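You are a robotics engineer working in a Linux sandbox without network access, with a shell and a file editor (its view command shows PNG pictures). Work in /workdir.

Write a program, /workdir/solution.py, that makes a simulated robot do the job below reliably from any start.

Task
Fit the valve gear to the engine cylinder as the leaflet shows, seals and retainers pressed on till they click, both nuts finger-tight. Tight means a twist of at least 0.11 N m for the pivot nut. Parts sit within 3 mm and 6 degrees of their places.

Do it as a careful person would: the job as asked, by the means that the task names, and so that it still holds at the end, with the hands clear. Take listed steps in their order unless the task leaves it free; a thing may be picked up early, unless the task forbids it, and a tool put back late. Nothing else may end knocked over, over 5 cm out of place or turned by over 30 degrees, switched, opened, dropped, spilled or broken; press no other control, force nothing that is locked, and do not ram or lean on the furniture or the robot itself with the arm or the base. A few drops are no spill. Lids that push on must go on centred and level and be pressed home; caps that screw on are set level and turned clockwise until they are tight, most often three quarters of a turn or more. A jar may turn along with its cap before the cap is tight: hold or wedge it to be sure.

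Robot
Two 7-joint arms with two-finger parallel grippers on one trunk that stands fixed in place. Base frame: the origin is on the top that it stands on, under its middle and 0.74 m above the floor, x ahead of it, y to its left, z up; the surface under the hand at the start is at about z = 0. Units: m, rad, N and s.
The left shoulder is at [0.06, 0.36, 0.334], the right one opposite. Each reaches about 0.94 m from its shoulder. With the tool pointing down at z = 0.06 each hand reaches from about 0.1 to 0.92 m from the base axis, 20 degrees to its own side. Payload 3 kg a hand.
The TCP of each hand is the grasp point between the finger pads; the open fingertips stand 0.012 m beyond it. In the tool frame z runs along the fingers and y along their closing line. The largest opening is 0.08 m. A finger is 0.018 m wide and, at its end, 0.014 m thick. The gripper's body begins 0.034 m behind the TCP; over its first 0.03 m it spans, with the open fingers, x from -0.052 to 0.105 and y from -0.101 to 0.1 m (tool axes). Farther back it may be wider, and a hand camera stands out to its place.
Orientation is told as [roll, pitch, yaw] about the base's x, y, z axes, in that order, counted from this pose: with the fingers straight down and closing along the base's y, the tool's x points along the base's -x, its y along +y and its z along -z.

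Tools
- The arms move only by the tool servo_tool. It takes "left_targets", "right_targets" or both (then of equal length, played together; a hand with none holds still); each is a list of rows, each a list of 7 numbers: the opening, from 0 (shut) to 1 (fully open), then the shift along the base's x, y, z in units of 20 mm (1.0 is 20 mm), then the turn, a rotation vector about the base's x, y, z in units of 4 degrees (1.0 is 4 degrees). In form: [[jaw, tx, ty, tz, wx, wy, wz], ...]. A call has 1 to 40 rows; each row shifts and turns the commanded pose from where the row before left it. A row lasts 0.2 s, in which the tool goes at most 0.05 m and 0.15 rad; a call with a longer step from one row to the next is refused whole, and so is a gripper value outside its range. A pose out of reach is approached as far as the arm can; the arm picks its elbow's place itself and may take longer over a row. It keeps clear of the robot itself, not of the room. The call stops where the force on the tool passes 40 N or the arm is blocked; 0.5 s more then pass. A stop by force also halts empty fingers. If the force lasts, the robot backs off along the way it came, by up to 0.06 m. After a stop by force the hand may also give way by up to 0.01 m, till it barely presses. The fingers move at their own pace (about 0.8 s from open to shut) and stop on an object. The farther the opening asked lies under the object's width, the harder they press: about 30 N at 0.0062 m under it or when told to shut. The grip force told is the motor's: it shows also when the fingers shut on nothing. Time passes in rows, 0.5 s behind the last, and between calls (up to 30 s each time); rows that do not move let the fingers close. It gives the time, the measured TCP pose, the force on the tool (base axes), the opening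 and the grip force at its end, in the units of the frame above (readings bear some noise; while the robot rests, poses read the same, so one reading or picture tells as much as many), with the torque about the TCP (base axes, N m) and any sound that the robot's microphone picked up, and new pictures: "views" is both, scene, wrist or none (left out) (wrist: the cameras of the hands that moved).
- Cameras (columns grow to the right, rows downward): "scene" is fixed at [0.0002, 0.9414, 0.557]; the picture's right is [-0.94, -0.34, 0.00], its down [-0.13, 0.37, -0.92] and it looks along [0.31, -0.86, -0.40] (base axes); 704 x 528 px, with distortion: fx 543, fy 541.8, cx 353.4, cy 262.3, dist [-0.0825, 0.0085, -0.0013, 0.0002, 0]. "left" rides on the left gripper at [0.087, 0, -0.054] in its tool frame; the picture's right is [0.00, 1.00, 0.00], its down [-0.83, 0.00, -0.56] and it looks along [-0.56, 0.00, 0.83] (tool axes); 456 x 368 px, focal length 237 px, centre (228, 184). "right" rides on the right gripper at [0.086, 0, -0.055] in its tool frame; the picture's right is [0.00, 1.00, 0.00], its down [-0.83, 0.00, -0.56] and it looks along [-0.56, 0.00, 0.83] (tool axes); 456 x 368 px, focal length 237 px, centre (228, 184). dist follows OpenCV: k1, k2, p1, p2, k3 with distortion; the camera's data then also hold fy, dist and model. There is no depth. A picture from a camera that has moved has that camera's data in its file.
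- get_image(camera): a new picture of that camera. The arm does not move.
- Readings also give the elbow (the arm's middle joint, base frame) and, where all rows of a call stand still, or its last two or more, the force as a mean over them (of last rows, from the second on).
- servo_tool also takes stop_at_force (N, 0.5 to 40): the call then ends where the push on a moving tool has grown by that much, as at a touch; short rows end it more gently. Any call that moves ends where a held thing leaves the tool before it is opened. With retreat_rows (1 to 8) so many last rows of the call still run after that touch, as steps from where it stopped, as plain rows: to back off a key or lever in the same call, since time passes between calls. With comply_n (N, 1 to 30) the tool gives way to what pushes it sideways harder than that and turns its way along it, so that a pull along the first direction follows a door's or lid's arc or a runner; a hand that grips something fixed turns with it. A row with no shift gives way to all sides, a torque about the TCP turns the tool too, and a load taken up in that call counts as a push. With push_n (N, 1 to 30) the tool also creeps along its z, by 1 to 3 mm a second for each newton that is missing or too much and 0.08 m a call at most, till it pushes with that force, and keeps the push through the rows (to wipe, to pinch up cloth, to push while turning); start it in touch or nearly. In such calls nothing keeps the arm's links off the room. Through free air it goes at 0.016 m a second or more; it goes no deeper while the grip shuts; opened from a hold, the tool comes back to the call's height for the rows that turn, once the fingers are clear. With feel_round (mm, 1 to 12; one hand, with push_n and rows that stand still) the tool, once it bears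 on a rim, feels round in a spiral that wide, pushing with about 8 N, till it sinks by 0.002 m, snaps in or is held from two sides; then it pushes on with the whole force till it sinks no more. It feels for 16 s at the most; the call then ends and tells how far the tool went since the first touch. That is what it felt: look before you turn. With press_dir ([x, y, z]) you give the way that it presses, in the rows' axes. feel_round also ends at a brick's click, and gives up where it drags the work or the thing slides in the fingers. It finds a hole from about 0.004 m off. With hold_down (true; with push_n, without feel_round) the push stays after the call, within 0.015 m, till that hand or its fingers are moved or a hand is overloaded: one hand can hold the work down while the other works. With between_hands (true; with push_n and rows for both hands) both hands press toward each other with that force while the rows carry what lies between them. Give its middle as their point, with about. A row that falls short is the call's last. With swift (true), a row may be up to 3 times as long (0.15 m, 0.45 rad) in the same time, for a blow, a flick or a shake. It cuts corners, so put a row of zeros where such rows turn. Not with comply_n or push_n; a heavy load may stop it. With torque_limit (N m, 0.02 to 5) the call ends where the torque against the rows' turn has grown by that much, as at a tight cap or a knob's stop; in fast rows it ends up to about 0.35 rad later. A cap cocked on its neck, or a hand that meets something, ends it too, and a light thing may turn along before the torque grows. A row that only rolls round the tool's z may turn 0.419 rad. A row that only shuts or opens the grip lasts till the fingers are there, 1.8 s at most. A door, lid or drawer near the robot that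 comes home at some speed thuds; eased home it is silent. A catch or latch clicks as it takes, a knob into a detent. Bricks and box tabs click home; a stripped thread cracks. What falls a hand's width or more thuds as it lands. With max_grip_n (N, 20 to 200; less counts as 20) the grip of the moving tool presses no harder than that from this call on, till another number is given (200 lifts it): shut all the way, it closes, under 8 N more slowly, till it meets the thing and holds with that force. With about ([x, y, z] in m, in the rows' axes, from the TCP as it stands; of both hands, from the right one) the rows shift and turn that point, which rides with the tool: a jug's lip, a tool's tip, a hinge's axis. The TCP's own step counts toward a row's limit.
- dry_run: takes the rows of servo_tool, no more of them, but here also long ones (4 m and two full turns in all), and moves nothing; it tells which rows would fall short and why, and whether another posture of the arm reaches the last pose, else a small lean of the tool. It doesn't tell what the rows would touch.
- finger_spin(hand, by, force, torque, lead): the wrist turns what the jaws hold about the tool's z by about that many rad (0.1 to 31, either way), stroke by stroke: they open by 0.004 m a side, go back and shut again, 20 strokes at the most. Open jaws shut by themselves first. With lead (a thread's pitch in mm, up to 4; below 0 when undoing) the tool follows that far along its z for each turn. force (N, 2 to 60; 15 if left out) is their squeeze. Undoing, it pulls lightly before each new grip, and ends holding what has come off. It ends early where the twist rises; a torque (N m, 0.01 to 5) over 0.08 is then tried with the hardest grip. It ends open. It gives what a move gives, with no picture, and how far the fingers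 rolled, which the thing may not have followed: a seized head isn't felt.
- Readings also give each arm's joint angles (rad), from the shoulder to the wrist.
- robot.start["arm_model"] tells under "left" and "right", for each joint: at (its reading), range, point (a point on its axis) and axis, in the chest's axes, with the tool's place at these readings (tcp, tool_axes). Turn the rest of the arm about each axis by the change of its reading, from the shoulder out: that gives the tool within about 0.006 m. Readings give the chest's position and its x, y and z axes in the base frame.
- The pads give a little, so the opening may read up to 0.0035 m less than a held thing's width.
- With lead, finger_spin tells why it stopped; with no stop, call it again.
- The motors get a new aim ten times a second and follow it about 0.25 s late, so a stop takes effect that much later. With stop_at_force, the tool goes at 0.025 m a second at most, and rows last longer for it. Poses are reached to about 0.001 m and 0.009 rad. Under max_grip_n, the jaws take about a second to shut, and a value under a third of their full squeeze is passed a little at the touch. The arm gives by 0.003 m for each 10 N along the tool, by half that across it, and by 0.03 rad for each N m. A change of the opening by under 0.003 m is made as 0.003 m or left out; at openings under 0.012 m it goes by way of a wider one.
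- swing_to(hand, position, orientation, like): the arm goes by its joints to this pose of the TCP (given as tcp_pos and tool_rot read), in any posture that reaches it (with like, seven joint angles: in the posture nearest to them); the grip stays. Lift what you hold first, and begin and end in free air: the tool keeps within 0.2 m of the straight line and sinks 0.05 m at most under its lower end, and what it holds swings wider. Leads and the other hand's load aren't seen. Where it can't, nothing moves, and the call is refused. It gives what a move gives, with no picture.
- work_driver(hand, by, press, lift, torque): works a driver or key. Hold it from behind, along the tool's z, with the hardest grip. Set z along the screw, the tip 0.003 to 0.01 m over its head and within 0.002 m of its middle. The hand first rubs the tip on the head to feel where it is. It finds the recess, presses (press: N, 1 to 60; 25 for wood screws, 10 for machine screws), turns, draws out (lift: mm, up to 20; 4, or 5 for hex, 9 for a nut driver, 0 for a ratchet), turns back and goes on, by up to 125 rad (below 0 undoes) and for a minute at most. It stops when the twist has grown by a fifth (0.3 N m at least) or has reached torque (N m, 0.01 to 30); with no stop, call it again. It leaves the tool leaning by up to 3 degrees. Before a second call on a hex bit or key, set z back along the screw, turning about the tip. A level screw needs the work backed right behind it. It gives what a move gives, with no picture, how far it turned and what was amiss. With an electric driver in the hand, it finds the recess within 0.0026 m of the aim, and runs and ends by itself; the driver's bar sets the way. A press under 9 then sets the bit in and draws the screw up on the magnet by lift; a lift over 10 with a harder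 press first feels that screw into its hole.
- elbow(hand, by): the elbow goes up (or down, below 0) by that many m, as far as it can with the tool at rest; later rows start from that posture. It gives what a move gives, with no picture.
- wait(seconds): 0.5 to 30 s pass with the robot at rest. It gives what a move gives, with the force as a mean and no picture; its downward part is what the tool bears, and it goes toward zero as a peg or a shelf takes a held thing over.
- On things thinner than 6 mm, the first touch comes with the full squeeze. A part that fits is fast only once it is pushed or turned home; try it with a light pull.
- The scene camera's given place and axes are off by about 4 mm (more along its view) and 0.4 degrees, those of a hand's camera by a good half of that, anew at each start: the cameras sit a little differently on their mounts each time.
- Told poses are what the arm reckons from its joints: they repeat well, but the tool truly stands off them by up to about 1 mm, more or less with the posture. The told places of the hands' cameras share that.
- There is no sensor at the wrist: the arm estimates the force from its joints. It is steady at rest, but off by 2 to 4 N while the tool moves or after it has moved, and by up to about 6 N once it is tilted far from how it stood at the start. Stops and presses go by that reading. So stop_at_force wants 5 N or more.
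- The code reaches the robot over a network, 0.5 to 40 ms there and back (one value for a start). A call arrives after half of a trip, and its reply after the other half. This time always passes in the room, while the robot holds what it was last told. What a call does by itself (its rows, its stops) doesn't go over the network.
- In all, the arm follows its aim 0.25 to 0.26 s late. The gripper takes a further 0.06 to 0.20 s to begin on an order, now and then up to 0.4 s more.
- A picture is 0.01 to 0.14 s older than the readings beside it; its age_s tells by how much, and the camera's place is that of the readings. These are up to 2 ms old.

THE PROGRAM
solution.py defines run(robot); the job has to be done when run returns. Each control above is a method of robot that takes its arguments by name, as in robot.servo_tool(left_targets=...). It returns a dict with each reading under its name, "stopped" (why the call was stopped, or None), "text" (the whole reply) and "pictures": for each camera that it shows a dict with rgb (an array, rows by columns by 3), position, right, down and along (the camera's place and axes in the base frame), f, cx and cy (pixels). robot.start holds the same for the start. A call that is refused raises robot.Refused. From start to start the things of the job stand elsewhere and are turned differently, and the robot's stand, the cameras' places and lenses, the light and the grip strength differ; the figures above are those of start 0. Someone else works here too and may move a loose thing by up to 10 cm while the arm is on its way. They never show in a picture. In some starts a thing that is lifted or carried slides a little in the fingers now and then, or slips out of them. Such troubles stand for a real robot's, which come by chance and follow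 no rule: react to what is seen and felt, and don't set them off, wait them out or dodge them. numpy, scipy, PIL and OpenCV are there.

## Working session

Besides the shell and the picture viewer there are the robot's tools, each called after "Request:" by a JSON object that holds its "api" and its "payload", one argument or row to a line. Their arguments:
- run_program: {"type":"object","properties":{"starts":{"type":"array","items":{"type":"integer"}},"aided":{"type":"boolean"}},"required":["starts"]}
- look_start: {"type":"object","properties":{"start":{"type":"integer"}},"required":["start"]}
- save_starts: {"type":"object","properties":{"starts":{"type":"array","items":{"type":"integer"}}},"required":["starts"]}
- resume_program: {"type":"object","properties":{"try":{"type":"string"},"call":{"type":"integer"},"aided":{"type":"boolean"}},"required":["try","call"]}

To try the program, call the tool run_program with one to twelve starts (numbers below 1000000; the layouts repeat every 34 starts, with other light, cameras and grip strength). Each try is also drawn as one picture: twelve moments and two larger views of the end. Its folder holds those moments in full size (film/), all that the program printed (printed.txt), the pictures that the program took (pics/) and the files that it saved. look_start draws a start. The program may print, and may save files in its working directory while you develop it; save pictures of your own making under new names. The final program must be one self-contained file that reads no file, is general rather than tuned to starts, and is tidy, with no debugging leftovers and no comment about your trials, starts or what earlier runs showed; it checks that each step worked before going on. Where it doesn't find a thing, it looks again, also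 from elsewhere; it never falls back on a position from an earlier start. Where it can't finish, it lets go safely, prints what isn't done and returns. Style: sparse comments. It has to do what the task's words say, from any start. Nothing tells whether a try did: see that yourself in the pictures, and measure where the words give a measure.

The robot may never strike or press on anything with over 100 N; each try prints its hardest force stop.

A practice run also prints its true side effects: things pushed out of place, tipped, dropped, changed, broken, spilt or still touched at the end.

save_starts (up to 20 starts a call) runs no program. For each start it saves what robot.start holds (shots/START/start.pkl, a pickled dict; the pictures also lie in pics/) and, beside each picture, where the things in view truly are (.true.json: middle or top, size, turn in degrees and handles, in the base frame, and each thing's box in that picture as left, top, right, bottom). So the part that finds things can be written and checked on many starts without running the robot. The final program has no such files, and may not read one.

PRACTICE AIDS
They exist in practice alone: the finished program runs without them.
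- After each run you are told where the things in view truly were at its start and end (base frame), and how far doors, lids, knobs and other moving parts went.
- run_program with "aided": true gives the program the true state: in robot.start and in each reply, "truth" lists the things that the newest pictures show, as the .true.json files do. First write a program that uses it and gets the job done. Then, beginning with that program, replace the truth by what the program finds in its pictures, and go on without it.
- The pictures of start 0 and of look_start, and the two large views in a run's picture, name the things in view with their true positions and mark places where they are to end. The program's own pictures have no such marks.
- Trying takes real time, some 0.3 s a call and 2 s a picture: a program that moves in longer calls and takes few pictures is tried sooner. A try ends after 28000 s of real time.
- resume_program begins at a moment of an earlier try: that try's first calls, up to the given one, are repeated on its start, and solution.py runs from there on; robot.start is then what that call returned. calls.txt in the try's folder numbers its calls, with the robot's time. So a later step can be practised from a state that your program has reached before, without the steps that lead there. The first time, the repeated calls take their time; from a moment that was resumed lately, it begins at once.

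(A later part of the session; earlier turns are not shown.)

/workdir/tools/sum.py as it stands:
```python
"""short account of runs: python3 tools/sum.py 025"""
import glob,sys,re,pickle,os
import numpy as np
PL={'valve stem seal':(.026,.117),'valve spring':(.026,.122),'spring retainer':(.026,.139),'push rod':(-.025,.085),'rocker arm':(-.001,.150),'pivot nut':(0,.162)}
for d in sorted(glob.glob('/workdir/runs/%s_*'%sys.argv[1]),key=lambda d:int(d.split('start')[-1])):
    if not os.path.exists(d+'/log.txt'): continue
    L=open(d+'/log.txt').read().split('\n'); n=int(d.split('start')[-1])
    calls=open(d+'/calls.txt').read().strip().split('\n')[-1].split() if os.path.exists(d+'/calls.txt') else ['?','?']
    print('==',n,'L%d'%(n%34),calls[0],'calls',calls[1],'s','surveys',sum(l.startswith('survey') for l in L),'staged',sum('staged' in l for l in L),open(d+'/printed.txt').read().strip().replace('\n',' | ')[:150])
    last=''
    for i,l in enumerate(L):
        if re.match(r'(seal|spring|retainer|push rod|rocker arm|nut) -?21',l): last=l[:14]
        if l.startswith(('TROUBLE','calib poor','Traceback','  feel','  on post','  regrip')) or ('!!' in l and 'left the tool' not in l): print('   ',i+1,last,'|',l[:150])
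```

Request:
{"api": "run_program", "payload": {
  "starts": [68,70,71,73,74,76,77,78,79,80,81,82],
  "aided": true
}}

```text
start 68: the program did not end by itself; ended at 606 s after 407 calls; force stops 0; side effects: none; picture: runs/025_start68/film.png
truly, at the start (base frame, m): valve spring middle [0.284, 0.213, 0.017], turned -29.0 degrees; push rod middle [0.42, -0.096, 0.071], turned -90.0 degrees; rocker arm middle [0.209, 0.189, 0.007], turned 110.0 degrees; valve spring middle [0.458, 0.091, 0.017], turned 137.0 degrees; push rod middle [0.42, -0.144, 0.071], turned -90.0 degrees; rocker arm middle [0.285, -0.171, 0.007], turned -77.0 degrees; valve stem seal middle [0.142, 0.178, 0.006], turned 137.0 degrees; spring retainer middle [0.387, 0.339, 0.005], turned 29.0 degrees; pivot nut middle [0.397, -0.223, 0.008], turned 70.0 degrees; valve stem seal middle [0.444, 0.185, 0.006], turned 10.0 degrees; spring retainer middle [0.279, 0.166, 0.005], turned 3.0 degrees; pivot nut middle [0.61, -0.07, 0.008], turned 98.0 degrees; leaflet middle [0.607, 0.227, 0.133], turned -89.0 degrees
truly, at the end (base frame, m): valve spring middle [0.366, 0.102, 0.122], turned -105.0 degrees; push rod middle [0.42, -0.096, 0.071], turned -90.0 degrees; rocker arm middle [0.209, 0.189, 0.007], turned 110.0 degrees; valve spring middle [0.365, 0.059, 0.122], turned -74.0 degrees; push rod middle [0.42, -0.144, 0.071], turned -90.0 degrees; rocker arm middle [0.285, -0.171, 0.007], turned -77.0 degrees; spring retainer middle [0.366, 0.059, 0.139], turned 14.0 degrees; pivot nut middle [0.397, -0.223, 0.008], turned 70.0 degrees; spring retainer middle [0.279, 0.166, 0.005], turned 3.0 degrees; pivot nut middle [0.61, -0.07, 0.008], turned 98.0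 degrees; leaflet middle [0.607, 0.227, 0.133], turned -89.0 degrees; gear cover middle [0.395, -0.85, 0.023], turned -90.0 degrees; cluster gear middle [0.265, -0.81, 0.016], turned -90.0 degrees; leaflet middle [0.624, -0.65, 0.133], turned -90.0 degrees; gear case middle [0.295, -0.65, 0.036], turned -90.0 degrees

start 70: the program did not end by itself; ended at 305 s after 227 calls; force stops 0; side effects: none; picture: runs/025_start70/film.png
truly, at the start (base frame, m): valve spring middle [0.205, 0.056, 0.017], turned -165.0 degrees; push rod middle [0.42, -0.096, 0.071], turned -90.0 degrees; rocker arm middle [0.233, 0.205, 0.007], turned 101.0 degrees; valve spring middle [0.382, 0.218, 0.017], turned -10.0 degrees; push rod middle [0.42, -0.144, 0.071], turned -90.0 degrees; rocker arm middle [0.299, -0.211, 0.007], turned 175.0 degrees; valve stem seal middle [0.241, 0.005, 0.006], turned 149.0 degrees; spring retainer middle [0.367, 0.262, 0.005], turned 90.0 degrees; pivot nut middle [0.25, -0.103, 0.008], turned -6.0 degrees; valve stem seal middle [0.345, 0.193, 0.006], turned -4.0 degrees; spring retainer middle [0.147, 0.225, 0.005], turned -169.0 degrees; pivot nut middle [0.318, -0.061, 0.008], turned 134.0 degrees; leaflet middle [0.609, 0.073, 0.133], turned -89.0 degrees; input shaft middle [0.425, -0.375, 0.052], turned -90.0 degrees
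truly, at the end (base frame, m): valve spring middle [0.365, 0.058, 0.122], turned -135.0 degrees; push rod middle [0.42, -0.096, 0.071], turned -90.0 degrees; rocker arm middle [0.233, 0.205, 0.007], turned 101.0 degrees; valve spring middle [0.366, 0.101, 0.122], turned 50.0 degrees; push rod middle [0.42, -0.144, 0.071], turned -90.0 degrees; rocker arm middle [0.299, -0.211, 0.007], turned 175.0 degrees; spring retainer middle [0.366, 0.263, 0.005], turned 67.0 degrees; pivot nut middle [0.25, -0.103, 0.008], turned -6.0 degrees; spring retainer middle [0.147, 0.225, 0.005], turned -169.0 degrees; pivot nut middle [0.318, -0.061, 0.008], turned 134.0 degrees; gear cover middle [0.395, -0.85, 0.023], turned -90.0 degrees; cluster gear middle [0.265, -0.81, 0.016], turned -90.0 degrees; gear case middle [0.295, -0.65, 0.036], turned -90.0 degrees; leaflet middle [0.628, -0.634, 0.133], turned -92.0 degrees; leaflet middle [0.609, 0.073, 0.133], turned -89.0 degrees

start 71: the program ran to its end; ended at 1041 s after 553 calls; force stops 0; side effects: none; picture: runs/025_start71/film.png
truly, at the start (base frame, m): valve spring middle [0.396, 0.286, 0.017], turned 69.0 degrees; push rod middle [0.42, -0.096, 0.071], turned -90.0 degrees; rocker arm middle [0.089, 0.046, 0.007], turned -98.0 degrees; valve spring middle [0.27, 0.288, 0.017], turned -43.0 degrees; push rod middle [0.42, -0.144, 0.071], turned -90.0 degrees; rocker arm middle [0.227, 0.187, 0.007], turned 119.0 degrees; valve stem seal middle [0.244, 0.374, 0.006], turned -169.0 degrees; spring retainer middle [0.217, 0.103, 0.005], turned 22.0 degrees; pivot nut middle [0.34, -0.294, 0.008], turned -71.0 degrees; valve stem seal middle [0.353, -0.063, 0.006], turned -17.0 degrees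; spring retainer middle [0.445, 0.173, 0.005], turned -39.0 degrees; pivot nut middle [0.272, -0.271, 0.008], turned 103.0 degrees; leaflet middle [0.625, 0.19, 0.133], turned -92.0 degrees
truly, at the end (base frame, m): valve spring middle [0.366, 0.059, 0.122], turned 44.0 degrees; push rod middle [0.315, 0.059, 0.085], turned -90.0 degrees; rocker arm middle [0.34, 0.101, 0.15], turned -91.0 degrees; push rod middle [0.315, 0.101, 0.085], turned -100.0 degrees; rocker arm middle [0.339, 0.059, 0.15], turned -90.0 degrees; spring retainer middle [0.366, 0.101, 0.139], turned 15.0 degrees; pivot nut middle [0.34, 0.101, 0.162], turned 44.0 degrees; spring retainer middle [0.366, 0.059, 0.139], turned -44.0 degrees; pivot nut middle [0.34, 0.059, 0.162], turned 130.0 degrees; gear cover middle [0.395, -0.85, 0.023], turned -90.0 degrees; cluster gear middle [0.265, -0.81, 0.016], turned -90.0 degrees; leaflet middle [0.624, -0.65, 0.133], turned -90.0 degrees; gear case middle [0.295, -0.65, 0.036], turned -90.0 degrees

start 73: the program ran to its end; ended at 1001 s after 548 calls; force stops 0; side effects: none; picture: runs/025_start73/film.png
truly, at the start (base frame, m): valve spring middle [0.302, 0.277, 0.017], turned -40.0 degrees; push rod middle [0.42, -0.096, 0.071], turned -90.0 degrees; valve spring middle [0.306, -0.053, 0.017], turned -47.0 degrees; push rod middle [0.42, -0.144, 0.071], turned -90.0 degrees; rocker arm middle [0.476, 0.168, 0.007], turned -46.0 degrees; spring retainer middle [0.37, -0.051, 0.005], turned 116.0 degrees; pivot nut middle [0.221, -0.014, 0.008], turned 1.0 degrees; valve stem seal middle [0.272, 0.395, 0.006], turned -75.0 degrees; spring retainer middle [0.369, 0.332, 0.005], turned 71.0 degrees; pivot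 nut middle [0.173, -0.056, 0.008], turned -38.0 degrees; leaflet middle [0.62, 0.18, 0.133], turned -90.0 degrees
truly, at the end (base frame, m): valve spring middle [0.365, 0.101, 0.122], turned -60.0 degrees; push rod middle [0.315, 0.059, 0.085], turned -90.0 degrees; rocker arm middle [0.339, 0.101, 0.15], turned -90.0 degrees; valve spring middle [0.366, 0.059, 0.122], turned -93.0 degrees; push rod middle [0.314, 0.101, 0.085], turned -89.0 degrees; rocker arm middle [0.339, 0.059, 0.15], turned -91.0 degrees; spring retainer middle [0.366, 0.101, 0.139], turned 25.0 degrees; pivot nut middle [0.34, 0.101, 0.162], turned 71.0 degrees; valve stem seal middle [0.366, 0.059, 0.117], turned -71.0 degrees; spring retainer middle [0.366, 0.059, 0.139], turned 72.0 degrees; pivot nut middle [0.34, 0.059, 0.162], turned -6.0 degrees; gear cover middle [0.395, -0.85, 0.023], turned -90.0 degrees; leaflet middle [0.624, -0.65, 0.133], turned -90.0 degrees; gear case middle [0.295, -0.65, 0.036], turned -90.0 degrees

start 74: the program ran to its end; ended at 1016 s after 570 calls; force stops 1, the hardest at 40 N; side effects: none; picture: runs/025_start74/film.png
truly, at the start (base frame, m): valve spring middle [0.405, -0.034, 0.017], turned 51.0 degrees; push rod middle [0.42, -0.096, 0.071], turned -90.0 degrees; rocker arm middle [0.449, 0.117, 0.007], turned 38.0 degrees; valve spring middle [0.345, -0.023, 0.017], turned -68.0 degrees; push rod middle [0.42, -0.144, 0.071], turned -90.0 degrees; rocker arm middle [0.273, -0.123, 0.007], turned -116.0 degrees; valve stem seal middle [0.424, 0.265, 0.006], turned -138.0 degrees; spring retainer middle [0.196, 0.086, 0.005], turned 42.0 degrees; pivot nut middle [0.069, -0.105, 0.008], turned 54.0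 degrees; valve stem seal middle [0.41, 0.188, 0.006], turned 49.0 degrees; spring retainer middle [0.386, 0.227, 0.005], turned -89.0 degrees; pivot nut middle [0.119, 0.024, 0.008], turned 161.0 degrees; leaflet middle [0.61, 0.128, 0.133], turned -85.0 degrees; input shaft middle [0.425, -0.375, 0.052], turned -90.0 degrees; dowel pin middle [0.372, -0.375, 0.023], turned -90.0 degrees; idler shaft middle [0.425, -0.435, 0.033], turned -90.0 degrees
truly, at the end (base frame, m): valve spring middle [0.366, 0.059, 0.122], turned 157.0 degrees; push rod middle [0.315, 0.059, 0.085], turned -88.0 degrees; rocker arm middle [0.339, 0.059, 0.15], turned -90.0 degrees; push rod middle [0.315, 0.101, 0.085], turned -88.0 degrees; rocker arm middle [0.339, 0.101, 0.15], turned -91.0 degrees; spring retainer middle [0.366, 0.101, 0.139], turned 54.0 degrees; pivot nut middle [0.34, 0.101, 0.162], turned -65.0 degrees; spring retainer middle [0.366, 0.059, 0.139], turned -28.0 degrees; pivot nut middle [0.34, 0.059, 0.162], turned 13.0 degrees; gear cover middle [0.395, -0.85, 0.023], turned -90.0 degrees; cluster gear middle [0.265, -0.81, 0.016], turned -90.0 degrees; leaflet middle [0.624, -0.65, 0.133], turned -90.0 degrees; gear case middle [0.295, -0.65, 0.036], turned -90.0 degrees

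start 76: the program ran to its end; ended at 346 s after 224 calls; force stops 0; side effects: none; picture: runs/025_start76/film.png
truly, at the start (base frame, m): valve spring middle [0.124, 0.089, 0.017], turned -14.0 degrees; push rod middle [0.42, -0.046, 0.071], turned -90.0 degrees; rocker arm middle [0.415, 0.013, 0.007], turned -27.0 degrees; valve spring middle [0.429, 0.223, 0.017], turned -103.0 degrees; push rod middle [0.42, -0.094, 0.071], turned -90.0 degrees; rocker arm middle [0.378, -0.183, 0.007], turned 59.0 degrees; valve stem seal middle [0.232, 0.113, 0.006], turned 102.0 degrees; spring retainer middle [0.216, 0.244, 0.005], turned -67.0 degrees; pivot nut middle [0.195, 0.004, 0.008], turned 129.0 degrees; valve stem seal middle [0.304, 0.027, 0.006], turned -100.0 degrees; spring retainer middle [0.201, 0.449, 0.005], turned 153.0 degrees; pivot nut middle [0.249, -0.012, 0.008], turned 53.0 degrees; leaflet middle [0.603, 0.127, 0.133], turned -94.0 degrees
truly, at the end (base frame, m): valve spring middle [0.124, 0.089, 0.017], turned -14.0 degrees; push rod middle [0.42, -0.046, 0.071], turned -90.0 degrees; rocker arm middle [0.415, 0.013, 0.007], turned -27.0 degrees; valve spring middle [0.429, 0.223, 0.017], turned -103.0 degrees; push rod middle [0.42, -0.094, 0.071], turned -90.0 degrees; rocker arm middle [0.378, -0.183, 0.007], turned 59.0 degrees; valve stem seal middle [0.366, 0.151, 0.117], turned 104.0 degrees; spring retainer middle [0.216, 0.244, 0.005], turned -67.0 degrees; pivot nut middle [0.195, 0.004, 0.008], turned 129.0 degrees; valve stem seal middle [0.366, 0.109, 0.117], turned -108.0 degrees; spring retainer middle [0.201, 0.449, 0.005], turned 153.0 degrees; pivot nut middle [0.249, -0.012, 0.008],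 turned 53.0 degrees; gear cover middle [0.395, -0.8, 0.023], turned -90.0 degrees; cluster gear middle [0.265, -0.76, 0.016], turned -90.0 degrees; leaflet middle [0.624, -0.6, 0.133], turned -90.0 degrees; gear case middle [0.295, -0.6, 0.036], turned -90.0 degrees
Stopped: the spring would not go on
Not done: 2 x spring
Not done: 2 x retainer
Not done: 2 x push rod
Not done: 2 x rocker arm
Not done: 2 x nut

start 77: the program ran to its end; ended at 696 s after 546 calls; force stops 21, the hardest at 40 N; side effects: ohv rocker0 is still touched; gb input is still touched; picture: runs/025_start77/film.png
truly, at the start (base frame, m): valve spring middle [0.356, 0.262, 0.017], turned 41.0 degrees; push rod middle [0.42, -0.096, 0.071], turned -90.0 degrees; rocker arm middle [0.289, -0.235, 0.007], turned 116.0 degrees; valve spring middle [0.21, 0.176, 0.017], turned -114.0 degrees; push rod middle [0.42, -0.144, 0.071], turned -90.0 degrees; rocker arm middle [0.197, -0.061, 0.007], turned -95.0 degrees; spring retainer middle [0.459, 0.062, 0.005], turned 96.0 degrees; pivot nut middle [0.529, -0.102, 0.008], turned -79.0 degrees; valve stem seal middle [0.366, 0.215, 0.006], turned 97.0 degrees; spring retainer middle [0.394, 0.407, 0.005], turned 144.0 degrees; pivot nut middle [0.228, -0.115, 0.008], turned -141.0 degrees; leaflet middle [0.62, 0.15, 0.133], turned -89.0 degrees
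truly, at the end (base frame, m): valve spring middle [0.366, 0.059, 0.122], turned 44.0 degrees; push rod middle [0.315, 0.058, 0.085], turned -90.0 degrees; rocker arm middle [0.381, -0.262, 0.093], turned 107.0 degrees; valve spring middle [0.367, 0.101, 0.122], turned -110.0 degrees; push rod middle [0.316, 0.101, 0.085], turned -105.0 degrees; rocker arm middle [0.339, 0.059, 0.15], turned -90.0 degrees; spring retainer middle [0.366, 0.101, 0.139], turned -46.0 degrees; pivot nut middle [0.529, -0.102, 0.008], turned -79.0 degrees; spring retainer middle [0.366, 0.059, 0.139], turned -137.0 degrees; pivot nut middle [0.228, -0.115, 0.008], turned -141.0 degrees; input shaft middle [0.425, -0.374, 0.052], turned -91.0 degrees; dowel pin middle [0.372, -0.375, 0.023], turned -90.0 degrees; drive pulley middle [0.265, -0.35, 0.008], turned -90.0 degrees; dowel pin middle [0.372, -0.43, 0.023], turned -90.0 degrees; idler shaft middle [0.425, -0.435, 0.033], turned -90.0 degrees; bronze bushing middle [0.25, -0.414, 0.006], turned -90.0 degrees
Stopped: the rocker arm would not go on
Not done: 1 x rocker arm
Not done: 2 x nut

start 78: the program ran to its end; ended at 696 s after 520 calls; force stops 0; side effects: none; picture: runs/025_start78/film.png
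truly, at the start (base frame, m): valve spring middle [0.183, -0.012, 0.017], turned -76.0 degrees; push rod middle [0.42, -0.096, 0.071], turned -90.0 degrees; rocker arm middle [0.265, -0.073, 0.007], turned -152.0 degrees; valve spring middle [0.365, 0.226, 0.017], turned 75.0 degrees; push rod middle [0.42, -0.144, 0.071], turned -90.0 degrees; rocker arm middle [0.19, -0.078, 0.007], turned -38.0 degrees; valve stem seal middle [0.293, 0.214, 0.006], turned 160.0 degrees; spring retainer middle [0.473, -0.023, 0.005], turned 174.0 degrees; pivot nut middle [0.287, -0.145, 0.008], turned 160.0 degrees; valve stem seal middle [0.223, 0.141, 0.006], turned -73.0 degrees; spring retainer middle [0.448, 0.069, 0.005], turned -5.0 degrees; pivot nut middle [0.323, -0.038, 0.008], turned -23.0 degrees; leaflet middle [0.622, 0.224, 0.133], turned -87.0 degrees
truly, at the end (base frame, m): rocker arm middle [0.339, 0.059, 0.15], turned -90.0 degrees; valve spring middle [0.366, 0.1, 0.122], turned 120.0 degrees; rocker arm middle [0.19, -0.078, 0.007], turned -38.0 degrees; spring retainer middle [0.366, 0.059, 0.139], turned 147.0 degrees; pivot nut middle [0.287, -0.145, 0.008], turned 160.0 degrees; spring retainer middle [0.366, 0.101, 0.139], turned -76.0 degrees; pivot nut middle [0.323, -0.038, 0.008], turned -23.0 degrees; gear cover middle [0.395, -0.85, 0.023], turned -90.0 degrees; cluster gear middle [0.265, -0.81, 0.016], turned -90.0 degrees; drive pulley middle [0.265, -0.35, 0.008], turned -90.0 degrees; leaflet middle [0.624, -0.65, 0.133], turned -90.0 degrees; gear case middle [0.295, -0.65, 0.036], turned -90.0 degrees; dowel pin middle [0.372, -0.375, 0.023], turned -90.0 degrees; bronze bushing middle [0.25, -0.414, 0.006], turned -90.0 degrees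; input shaft middle [0.425, -0.375, 0.052], turned -90.0 degrees
Stopped: the rocker arm would not go on
Not done: 1 x rocker arm
Not done: 2 x nut

start 79: the program ran to its end; ended at 1265 s after 715 calls; force stops 0; side effects: none; picture: runs/025_start79/film.png
truly, at the start (base frame, m): valve spring middle [0.491, 0.073, 0.017], turned 52.0 degrees; push rod middle [0.42, -0.096, 0.071], turned -90.0 degrees; rocker arm middle [0.263, -0.058, 0.007], turned -133.0 degrees; valve spring middle [0.257, 0.106, 0.017], turned 142.0 degrees; push rod middle [0.42, -0.144, 0.071], turned -90.0 degrees; rocker arm middle [0.239, -0.16, 0.007], turned -135.0 degrees; valve stem seal middle [0.194, 0.235, 0.006], turned 123.0 degrees; spring retainer middle [0.494, 0.182, 0.005], turned -156.0 degrees; pivot nut middle [0.442, 0.038, 0.008], turned -152.0 degrees; valve stem seal middle [0.495, 0.007, 0.006], turned 44.0 degrees; spring retainer middle [0.403, 0.217, 0.005], turned 149.0 degrees; pivot nut middle [0.168, -0.096, 0.008], turned -44.0 degrees; leaflet middle [0.63, 0.174, 0.133], turned -91.0 degrees; input shaft middle [0.425, -0.375, 0.052], turned -90.0 degrees
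truly, at the end (base frame, m): valve spring middle [0.366, 0.101, 0.122], turned -27.0 degrees; push rod middle [0.315, 0.059, 0.085], turned -89.0 degrees; rocker arm middle [0.339, 0.059, 0.15], turned -91.0 degrees; valve spring middle [0.366, 0.06, 0.122], turned 43.0 degrees; push rod middle [0.315, 0.101, 0.085], turned -90.0 degrees; rocker arm middle [0.339, 0.101, 0.15], turned -90.0 degrees; spring retainer middle [0.366, 0.059, 0.139], turned -157.0 degrees; pivot nut middle [0.34, 0.101, 0.162], turned -170.0 degrees; spring retainer middle [0.366, 0.101, 0.139], turned -152.0 degrees; pivot nut middle [0.34, 0.059, 0.162], turned 8.0 degrees; gear cover middle [0.395, -0.85, 0.023], turned -90.0 degrees; leaflet middle [0.624, -0.65, 0.133], turned -90.0 degrees; gear case middle [0.295, -0.65, 0.036], turned -90.0 degrees

start 80: the program ran to its end; ended at 1044 s after 579 calls; force stops 2, the hardest at 40 N; side effects: none; picture: runs/025_start80/film.png
truly, at the start (base frame, m): valve spring middle [0.411, 0.258, 0.017], turned 106.0 degrees; push rod middle [0.42, -0.046, 0.071], turned -90.0 degrees; rocker arm middle [0.572, -0.07, 0.007], turned 20.0 degrees; valve spring middle [0.334, 0.28, 0.017], turned -56.0 degrees; push rod middle [0.42, -0.094, 0.071], turned -90.0 degrees; rocker arm middle [0.189, 0.191, 0.007], turned -93.0 degrees; valve stem seal middle [0.288, 0.274, 0.006], turned -54.0 degrees; spring retainer middle [0.337, 0.021, 0.005], turned 65.0 degrees; pivot nut middle [0.345, -0.098, 0.008], turned -94.0 degrees; valve stem seal middle [0.161, -0.004, 0.006], turned 77.0 degrees; spring retainer middle [0.516, 0.031, 0.005], turned 157.0 degrees; pivot nut middle [0.481, -0.16, 0.008],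 turned -54.0 degrees; leaflet middle [0.597, 0.317, 0.133], turned -100.0 degrees
truly, at the end (base frame, m): valve spring middle [0.366, 0.109, 0.122], turned 91.0 degrees; push rod middle [0.315, 0.109, 0.085], turned -89.0 degrees; rocker arm middle [0.339, 0.109, 0.15], turned -90.0 degrees; valve spring middle [0.366, 0.151, 0.122], turned 35.0 degrees; push rod middle [0.315, 0.151, 0.085], turned -89.0 degrees; rocker arm middle [0.339, 0.151, 0.15], turned -90.0 degrees; valve stem seal middle [0.366, 0.109, 0.117], turned -163.0 degrees; spring retainer middle [0.366, 0.151, 0.139], turned 44.0 degrees; pivot nut middle [0.34, 0.151, 0.162], turned -125.0 degrees; valve stem seal middle [0.366, 0.151, 0.117], turned 128.0 degrees; spring retainer middle [0.366, 0.109, 0.139], turned 98.0 degrees; pivot nut middle [0.34, 0.109, 0.162], turned 14.0 degrees; gear cover middle [0.395, -0.8, 0.023], turned -90.0 degrees; cluster gear middle [0.265, -0.76, 0.016], turned -90.0 degrees; leaflet middle [0.624, -0.6, 0.133], turned -90.0 degrees; gear case middle [0.295, -0.6, 0.036], turned -90.0 degrees

start 81: the program ran to its end; ended at 790 s after 410 calls; force stops 0; side effects: none; picture: runs/025_start81/film.png
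truly, at the start (base frame, m): valve spring middle [0.428, 0.221, 0.017], turned -104.0 degrees; push rod middle [0.42, -0.096, 0.071], turned -90.0 degrees; rocker arm middle [0.33, -0.115, 0.007], turned -125.0 degrees; valve spring middle [0.25, 0.224, 0.017], turned 159.0 degrees; push rod middle [0.42, -0.144, 0.071], turned -90.0 degrees; valve stem seal middle [0.269, -0.103, 0.006], turned -24.0 degrees; spring retainer middle [0.319, -0.054, 0.005], turned 159.0 degrees; pivot nut middle [0.193, 0.117, 0.008], turned -107.0 degrees; valve stem seal middle [0.331, 0.209, 0.006], turned 134.0 degrees; spring retainer middle [0.355, 0.377, 0.005], turned -127.0 degrees; pivot nut middle [0.24, 0.026, 0.008], turned 19.0 degrees; leaflet middle [0.605, 0.172, 0.133], turned -89.0 degrees
truly, at the end (base frame, m): valve spring middle [0.366, 0.058, 0.122], turned -118.0 degrees; push rod middle [0.315, 0.059, 0.085], turned -90.0 degrees; rocker arm middle [0.339, 0.059, 0.15], turned -90.0 degrees; valve spring middle [0.366, 0.101, 0.122], turned 161.0 degrees; push rod middle [0.315, 0.101, 0.085], turned -90.0 degrees; rocker arm middle [0.339, 0.101, 0.15], turned -90.0 degrees; spring retainer middle [0.366, 0.101, 0.139], turned 54.0 degrees; pivot nut middle [0.34, 0.101, 0.162], turned -51.0 degrees; valve stem seal middle [0.366, 0.101, 0.117], turned 178.0 degrees; spring retainer middle [0.366, 0.059, 0.139], turned -128.0 degrees; pivot nut middle [0.34, 0.059, 0.162], turned -62.0 degrees; gear cover middle [0.395, -0.85, 0.023], turned -90.0 degrees; leaflet middle [0.624, -0.65, 0.133], turned -90.0 degrees; gear case middle [0.295, -0.65, 0.036], turned -90.0 degrees

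start 82: the program ran to its end; ended at 1189 s after 691 calls; force stops 0; side effects: none; picture: runs/025_start82/film.png
truly, at the start (base frame, m): push rod middle [0.42, -0.096, 0.071], turned -90.0 degrees; rocker arm middle [0.211, 0.081, 0.007], turned 97.0 degrees; valve spring middle [0.475, 0.136, 0.017], turned 39.0 degrees; push rod middle [0.42, -0.144, 0.071], turned -90.0 degrees; rocker arm middle [0.189, -0.196, 0.007], turned 139.0 degrees; valve stem seal middle [0.362, 0.193, 0.006], turned -37.0 degrees; spring retainer middle [0.472, 0.237, 0.005], turned 68.0 degrees; pivot nut middle [0.215, 0.142, 0.008], turned -76.0 degrees; valve stem seal middle [0.258, 0.289, 0.006], turned 59.0 degrees; pivot nut middle [0.501, -0.128, 0.008], turned 116.0 degrees; leaflet middle [0.613, 0.206, 0.133], turned -92.0 degrees
truly, at the end (base frame, m): push rod middle [0.42, -0.096, 0.071], turned -90.0 degrees; rocker arm middle [0.211, 0.081, 0.007], turned 97.0 degrees; valve spring middle [0.475, 0.136, 0.017], turned 39.0 degrees; push rod middle [0.42, -0.144, 0.071], turned -90.0 degrees; valve stem seal middle [0.366, 0.059, 0.117], turned 53.0 degrees; spring retainer middle [0.472, 0.237, 0.005], turned 68.0 degrees; pivot nut middle [0.215, 0.142, 0.008], turned -76.0 degrees; valve stem seal middle [0.188, 0.328, 0.006], turned 57.0 degrees; pivot nut middle [0.501, -0.128, 0.008], turned 116.0 degrees; gear cover middle [0.395, -0.85, 0.023], turned -90.0 degrees; cluster gear middle [0.265, -0.81, 0.016], turned -90.0 degrees; leaflet middle [0.624, -0.65, 0.133], turned -90.0 degrees; gear case middle [0.295, -0.65, 0.036], turned -90.0 degrees
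Stopped: the seal would not go on
Not done: 1 x seal
Not done: 2 x spring
Not done: 2 x retainer
Not done: 2 x push rod
Not done: 2 x rocker arm
Not done: 2 x nut
```

```bash
cd /workdir; python3 tools/sum.py 025 | awk '{k=$0; sub(/^ +[0-9]+ /,"",k); if(k!=p) print; p=k}' | cut -c1-190 | head -120; dmesg 2>/dev/null | tail -3
```

```text
== 68 L0 405 calls 606.2 s surveys 7 staged 0 
    62 retainer -21 r | TROUBLE a part slipped out of the fingers [0.39 0.34 0.08] stopped in row 5 (right hand): the held thing left the tool;
    65 retainer -21 r |   on post retainer -21 0.61 [-0.09  0.09 -0.97] 0.0 T[88, -107, 133]/0
    66 retainer -21 r |   on post retainer 21 0.64 [ 0.31 -0.54 -0.46] 0.0 T[88, -66, 133]/0
    81 retainer -21 r | TROUBLE no retainer lies where one seemed to [ 0.07 -0.07  0.22] 
    86 retainer -21 r |   on post retainer 21 0.62 [ 0.09 -0.75 -2.95] -0.0 T[1, 41, -3]/0
    93 retainer 21 ri | TROUBLE the fingers met something [ 0.31 -0.44  0.05] stopped in row 3 (right hand): the force on the tool changed
== 70 L2 226 calls 304.9 s surveys 2 staged 0 
    62 retainer -21 r | TROUBLE a part slipped out of the fingers [0.37 0.26 0.2 ] stopped in row 12 (right hand): the held thing left the tool
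== 71 L3 553 calls 1040.8 s surveys 2 staged 3 
    103 push rod 21 ri | TROUBLE a part slipped out of the fingers [ 0.42 -0.14  0.21] stopped in row 6 (right hand): the held thing left the tool;
== 73 L5 547 calls 1001.1 s surveys 2 staged 2 
    6 seal -21 right | TROUBLE it found no way there; nothing moved [0.3  0.32 0.31] 
    54 spring -21 rig |   feel 10.2
    60 spring 21 righ | TROUBLE the spring is no longer there [0.3  0.28 0.07] 
== 74 L6 566 calls 1015.9 s surveys 3 staged 2 
    28 seal 21 left T |    !! 105 servo_tool ['stopped in row 10 (left hand): the force on the tool passed its limit at 40 N (the readings are from after the stop); the comma
    47 spring 21 righ | TROUBLE the spring is no longer there [ 0.35 -0.03  0.06] 
    159 nut 21 left Fa | TROUBLE it found no way there; nothing moved [0.34 0.06 0.23] 
    171 nut 21 left Fa |    !! 498 dry_run ["left hand would fall short: row 1, 2, 3, 4, 5, 6 (row 1: the arm would meet the robot's body; short by 0.047 m and 0.0 rad; anothe
    172 nut 21 left Fa | TROUBLE the arm can't get down there [ 0.07 -0.11  0.23] 
== 76 L8 224 calls 345.9 s surveys 2 staged 1 Stopped: the spring would not go on | Not done: 2 x spring | Not done: 2 x retainer | Not done: 2 x push rod | Not done: 2 x rocker arm | Not do
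    44 spring -21 lef |    !! 199 dry_run ["left hand would fall short: row 6 (row 6: the arm would meet the robot's body; short by 0.013 m and 0.0 rad; another posture of th
    45 spring -21 lef | TROUBLE the arm can't get down there [0.13 0.09 0.24] 
    48 spring -21 lef |    !! 201 dry_run ["left hand would fall short: row 3, 4, 5, 6 (row 3: the arm would meet the robot's body; short by 0.029 m and 0.0 rad; another post
    49 spring -21 lef | TROUBLE the arm can't get down there [0.13 0.09 0.24] 
    52 spring -21 lef |    !! 203 dry_run ["left hand would fall short: row 3, 4, 5, 6 (row 3: the arm would meet the robot's body; short by 0.029 m and 0.0 rad; another post
    53 spring -21 lef | TROUBLE the arm can't get down there [0.13 0.09 0.24] 
    56 spring -21 lef |    !! 205 dry_run ["left hand would fall short: row 3, 4, 5, 6 (row 3: the arm would meet the robot's body; short by 0.029 m and 0.0 rad; another post
    57 spring -21 lef | TROUBLE the arm can't get down there [0.13 0.09 0.24] 
    60 spring -21 lef |    !! 207 dry_run ["left hand would fall short: row 6 (row 6: the arm would meet the robot's body; short by 0.013 m and 0.0 rad; another posture of th
    61 spring -21 lef | TROUBLE the arm can't get down there [0.13 0.09 0.24] 
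    64 spring -21 lef |    !! 209 dry_run ["left hand would fall short: row 6 (row 6: the arm would meet the robot's body; short by 0.012 m and 0.0 rad; another posture of th
    65 spring -21 lef | TROUBLE the arm can't get down there [0.13 0.09 0.24] 
    68 spring -21 lef |    !! 211 dry_run ["left hand would fall short: row 6 (row 6: the arm would meet the robot's body; short by 0.013 m and 0.0 rad; another posture of th
    69 spring -21 lef | TROUBLE the arm can't get down there [0.13 0.09 0.24] 
    72 spring -21 lef |    !! 213 dry_run ["left hand would fall short: row 6 (row 6: the arm would meet the robot's body; short by 0.012 m and 0.0 rad; another posture of th
    73 spring -21 lef | TROUBLE the arm can't get down there [0.13 0.09 0.24] 
    76 spring -21 lef |    !! 215 dry_run ["left hand would fall short: row 6 (row 6: the arm would meet the robot's body; short by 0.013 m and 0.0 rad; another posture of th
    77 spring -21 lef | TROUBLE the arm can't get down there [0.13 0.09 0.24] 
    80 spring -21 lef |    !! 217 dry_run ["left hand would fall short: row 6 (row 6: the arm would meet the robot's body; short by 0.012 m and 0.0 rad; another posture of th
    81 spring -21 lef | TROUBLE the arm can't get down there [0.13 0.09 0.24] 
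    84 spring -21 lef |    !! 219 dry_run ["left hand would fall short: row 6 (row 6: the arm would meet the robot's body; short by 0.013 m and 0.0 rad; another posture of th
    85 spring -21 lef | TROUBLE the arm can't get down there [0.13 0.09 0.24] 
    88 spring -21 lef |    !! 221 dry_run ["left hand would fall short: row 6 (row 6: the arm would meet the robot's body; short by 0.013 m and 0.0 rad; another posture of th
    89 spring -21 lef | TROUBLE the arm can't get down there [0.13 0.09 0.24] 
== 77 L9 545 calls 695.8 s surveys 4 staged 1 Stopped: the rocker arm would not go on | Not done: 1 x rocker arm | Not done: 2 x nut
    15 seal -21 left  |    !! 62 servo_tool ['stopped in row 22 (left hand): the force on the tool passed its limit at 40 N (the readings are from after the stop); the comman
    61 retainer -21 l | TROUBLE no free way for the arm [0.39 0.41 0.23] 
    106 push rod 21 le | TROUBLE a part slipped out of the fingers [ 0.42 -0.14  0.21] stopped in row 6 (left hand): the held thing left the tool; 
    139 rocker arm 21  | TROUBLE a part slipped out of the fingers [ 0.29 -0.23  0.11] stopped in row 7 (left hand): the held thing left the tool; 
    150 rocker arm 21  | TROUBLE a part slipped out of the fingers [ 0.29 -0.24  0.1 ] stopped in row 6 (left hand): the held thing left the tool; 
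    159 rocker arm 21  |    !! 468 servo_tool ['stopped in row 5 (right hand): the force on the tool passed its limit at 40 N (the readings are from after the stop); the comma
    160 rocker arm 21  | TROUBLE the hand did not get through [ 0.38 -0.27  0.1 ] stopped in row 5 (right hand): the force on the tool passed 
    161 rocker arm 21  |    !! 472 servo_tool ['stopped in row 5 (right hand): the force on the tool passed its limit at 40 N (the readings are from after the stop); the comma
    162 rocker arm 21  | TROUBLE the hand did not get through [ 0.38 -0.27  0.1 ] stopped in row 5 (right hand): the force on the tool passed 
    163 rocker arm 21  |    !! 476 servo_tool ['stopped in row 5 (right hand): the force on the tool passed its limit at 40 N (the readings are from after the stop); the comma
    164 rocker arm 21  | TROUBLE the hand did not get through [ 0.38 -0.27  0.1 ] stopped in row 5 (right hand): the force on the tool passed 
    165 rocker arm 21  |    !! 480 servo_tool ['stopped in row 5 (right hand): the force on the tool passed its limit at 40 N (the readings are from after the stop); the comma
    166 rocker arm 21  | TROUBLE the hand did not get through [ 0.38 -0.27  0.1 ] stopped in row 5 (right hand): the force on the tool passed 
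    167 rocker arm 21  |    !! 484 servo_tool ['stopped in row 5 (right hand): the force on the tool passed its limit at 40 N (the readings are from after the stop); the comma
    168 rocker arm 21  | TROUBLE the hand did not get through [ 0.38 -0.27  0.1 ] stopped in row 5 (right hand): the force on the tool passed 
    169 rocker arm 21  |    !! 488 servo_tool ['stopped in row 5 (right hand): the force on the tool passed its limit at 40 N (the readings are from after the stop); the comma
    170 rocker arm 21  | TROUBLE the hand did not get through [ 0.38 -0.27  0.1 ] stopped in row 5 (right hand): the force on the tool passed 
    171 rocker arm 21  |    !! 492 servo_tool ['stopped in row 5 (right hand): the force on the tool passed its limit at 40 N (the readings are from after the stop); the comma
    172 rocker arm 21  | TROUBLE the hand did not get through [ 0.38 -0.27  0.1 ] stopped in row 5 (right hand): the force on the tool passed 
    173 rocker arm 21  |    !! 496 servo_tool ['stopped in row 5 (right hand): the force on the tool passed its limit at 40 N (the readings are from after the stop); the comma
    174 rocker arm 21  | TROUBLE the hand did not get through [ 0.38 -0.27  0.1 ] stopped in row 5 (right hand): the force on the tool passed 
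    175 rocker arm 21  |    !! 500 servo_tool ['stopped in row 5 (right hand): the force on the tool passed its limit at 40 N (the readings are from after the stop); the comma
    176 rocker arm 21  | TROUBLE the hand did not get through [ 0.38 -0.27  0.1 ] stopped in row 5 (right hand): the force on the tool passed 
    177 rocker arm 21  |    !! 504 servo_tool ['stopped in row 5 (right hand): the force on the tool passed its limit at 40 N (the readings are from after the stop); the comma
    178 rocker arm 21  | TROUBLE the hand did not get through [ 0.38 -0.27  0.1 ] stopped in row 5 (right hand): the force on the tool passed 
    179 rocker arm 21  |    !! 508 servo_tool ['stopped in row 5 (right hand): the force on the tool passed its limit at 40 N (the readings are from after the stop); the comma
    180 rocker arm 21  | TROUBLE the hand did not get through [ 0.38 -0.27  0.1 ] stopped in row 5 (right hand): the force on the tool passed 
    181 rocker arm 21  |    !! 512 servo_tool ['stopped in row 5 (right hand): the force on the tool passed its limit at 40 N (the readings are from after the stop); the comma
    182 rocker arm 21  | TROUBLE the hand did not get through [ 0.38 -0.27  0.1 ] stopped in row 5 (right hand): the force on the tool passed 
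    183 rocker arm 21  |    !! 516 servo_tool ['stopped in row 5 (right hand): the force on the tool passed its limit at 40 N (the readings are from after the stop); the comma
    184 rocker arm 21  | TROUBLE the hand did not get through [ 0.38 -0.27  0.1 ] stopped in row 5 (right hand): the force on the tool passed 
    185 rocker arm 21  |    !! 520 servo_tool ['stopped in row 5 (right hand): the force on the tool passed its limit at 40 N (the readings are from after the stop); the comma
    186 rocker arm 21  | TROUBLE the hand did not get through [ 0.38 -0.27  0.1 ] stopped in row 5 (right hand): the force on the tool passed 
    187 rocker arm 21  |    !! 524 servo_tool ['stopped in row 5 (right hand): the force on the tool passed its limit at 40 N (the readings are from after the stop); the comma
    188 rocker arm 21  | TROUBLE the hand did not get through [ 0.38 -0.27  0.1 ] stopped in row 5 (right hand): the force on the tool passed 
    189 rocker arm 21  |    !! 528 servo_tool ['stopped in row 5 (right hand): the force on the tool passed its limit at 40 N (the readings are from after the stop); the comma
    190 rocker arm 21  | TROUBLE the hand did not get through [ 0.38 -0.27  0.1 ] stopped in row 5 (right hand): the force on the tool passed 
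    191 rocker arm 21  |    !! 532 servo_tool ['stopped in row 5 (right hand): the force on the tool passed its limit at 40 N (the readings are from after the stop); the comma
    192 rocker arm 21  | TROUBLE the hand did not get through [ 0.38 -0.27  0.1 ] stopped in row 5 (right hand): the force on the tool passed 
    193 rocker arm 21  |    !! 536 servo_tool ['stopped in row 5 (right hand): the force on the tool passed its limit at 40 N (the readings are from after the stop); the comma
    194 rocker arm 21  | TROUBLE the hand did not get through [ 0.38 -0.27  0.1 ] stopped in row 5 (right hand): the force on the tool passed 
    195 rocker arm 21  |    !! 540 servo_tool ['stopped in row 5 (right hand): the force on the tool passed its limit at 40 N (the readings are from after the stop); the comma
    196 rocker arm 21  | TROUBLE the hand did not get through [ 0.38 -0.27  0.1 ] stopped in row 5 (right hand): the force on the tool passed 
    197 rocker arm 21  |    !! 544 servo_tool ['stopped in row 5 (right hand): the force on the tool passed its limit at 40 N (the readings are from after the stop); the comma
== 78 L10 519 calls 695.5 s surveys 5 staged 2 Stopped: the rocker arm would not go on | Not done: 1 x rocker arm | Not done: 2 x nut
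    33 spring -21 rig | TROUBLE the spring is no longer there [ 0.18 -0.01  0.07] 
    122 push rod 21 le | TROUBLE a part slipped out of the fingers [ 0.42 -0.14  0.2 ] stopped in row 5 (left hand): the held thing left the tool; 
    153 rocker arm 21  | TROUBLE no free way for the arm [ 0.19 -0.06  0.23] 
== 79 L11 713 calls 1265.2 s surveys 7 staged 4 
    58 spring 21 left |    !! 222 servo_tool ['the left forearm leant on something, up to 42 N', 'hardest press of base, trunk or arm so far: 38 N', 'stopped in row 6 (left h
    59 spring 21 left | TROUBLE the fingers met something [0.49 0.07 0.04] stopped in row 6 (left hand): the arm was blocked (forearm o
    60 spring 21 left |    !! 223 servo_tool ['the left forearm leant on something, up to 7 N', 'hardest press of base, trunk or arm so far: 38 N']
    61 spring 21 left |    !! 224 swing_to ['hardest press of base, trunk or arm so far: 38 N']
    62 spring 21 left |    !! 225 servo_tool ['hardest press of base, trunk or arm so far: 38 N']
    63 spring 21 left |    !! 227 swing_to ['hardest press of base, trunk or arm so far: 38 N']
    64 spring 21 left |    !! 229 swing_to ['hardest press of base, trunk or arm so far: 38 N']
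    65 spring 21 left |    !! 231 swing_to ['hardest press of base, trunk or arm so far: 38 N']
    66 spring 21 left |    !! 233 swing_to ['hardest press of base, trunk or arm so far: 38 N']
    67 spring 21 left |    !! 235 swing_to ['hardest press of base, trunk or arm so far: 38 N']
    71 spring 21 left |    !! 237 swing_to ['hardest press of base, trunk or arm so far: 38 N']
    72 spring 21 left |    !! 239 servo_tool ['hardest press of base, trunk or arm so far: 38 N']
    73 spring 21 left |    !! 240 servo_tool ['hardest press of base, trunk or arm so far: 38 N']
    74 spring 21 left |    !! 241 servo_tool ['hardest press of base, trunk or arm so far: 38 N']
    76 spring 21 left |    !! 243 servo_tool ['hardest press of base, trunk or arm so far: 38 N']
    77 spring 21 left |    !! 244 servo_tool ['hardest press of base, trunk or arm so far: 38 N']
    79 spring 21 left |    !! 246 servo_tool ['the left forearm leant on something, up to 37 N', 'hardest press of base, trunk or arm so far: 38 N', 'stopped in row 6 (left h
    80 spring 21 left | TROUBLE the fingers met something [0.49 0.07 0.04] stopped in row 6 (left hand): the arm was blocked (forearm o
    81 spring 21 left |    !! 247 servo_tool ['hardest press of base, trunk or arm so far: 38 N']
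    83 spring 21 left |    !! 248 swing_to ['hardest press of base, trunk or arm so far: 38 N']
    84 spring 21 left |    !! 249 servo_tool ['hardest press of base, trunk or arm so far: 38 N']
    85 spring 21 left |    !! 251 swing_to ['hardest press of base, trunk or arm so far: 38 N']
    86 spring 21 left |    !! 253 swing_to ['hardest press of base, trunk or arm so far: 38 N']
    87 spring 21 left |    !! 255 swing_to ['hardest press of base, trunk or arm so far: 38 N']Exception ignored on flushing sys.stdout:
BrokenPipeError: [Errno 32] Broken pipe
```

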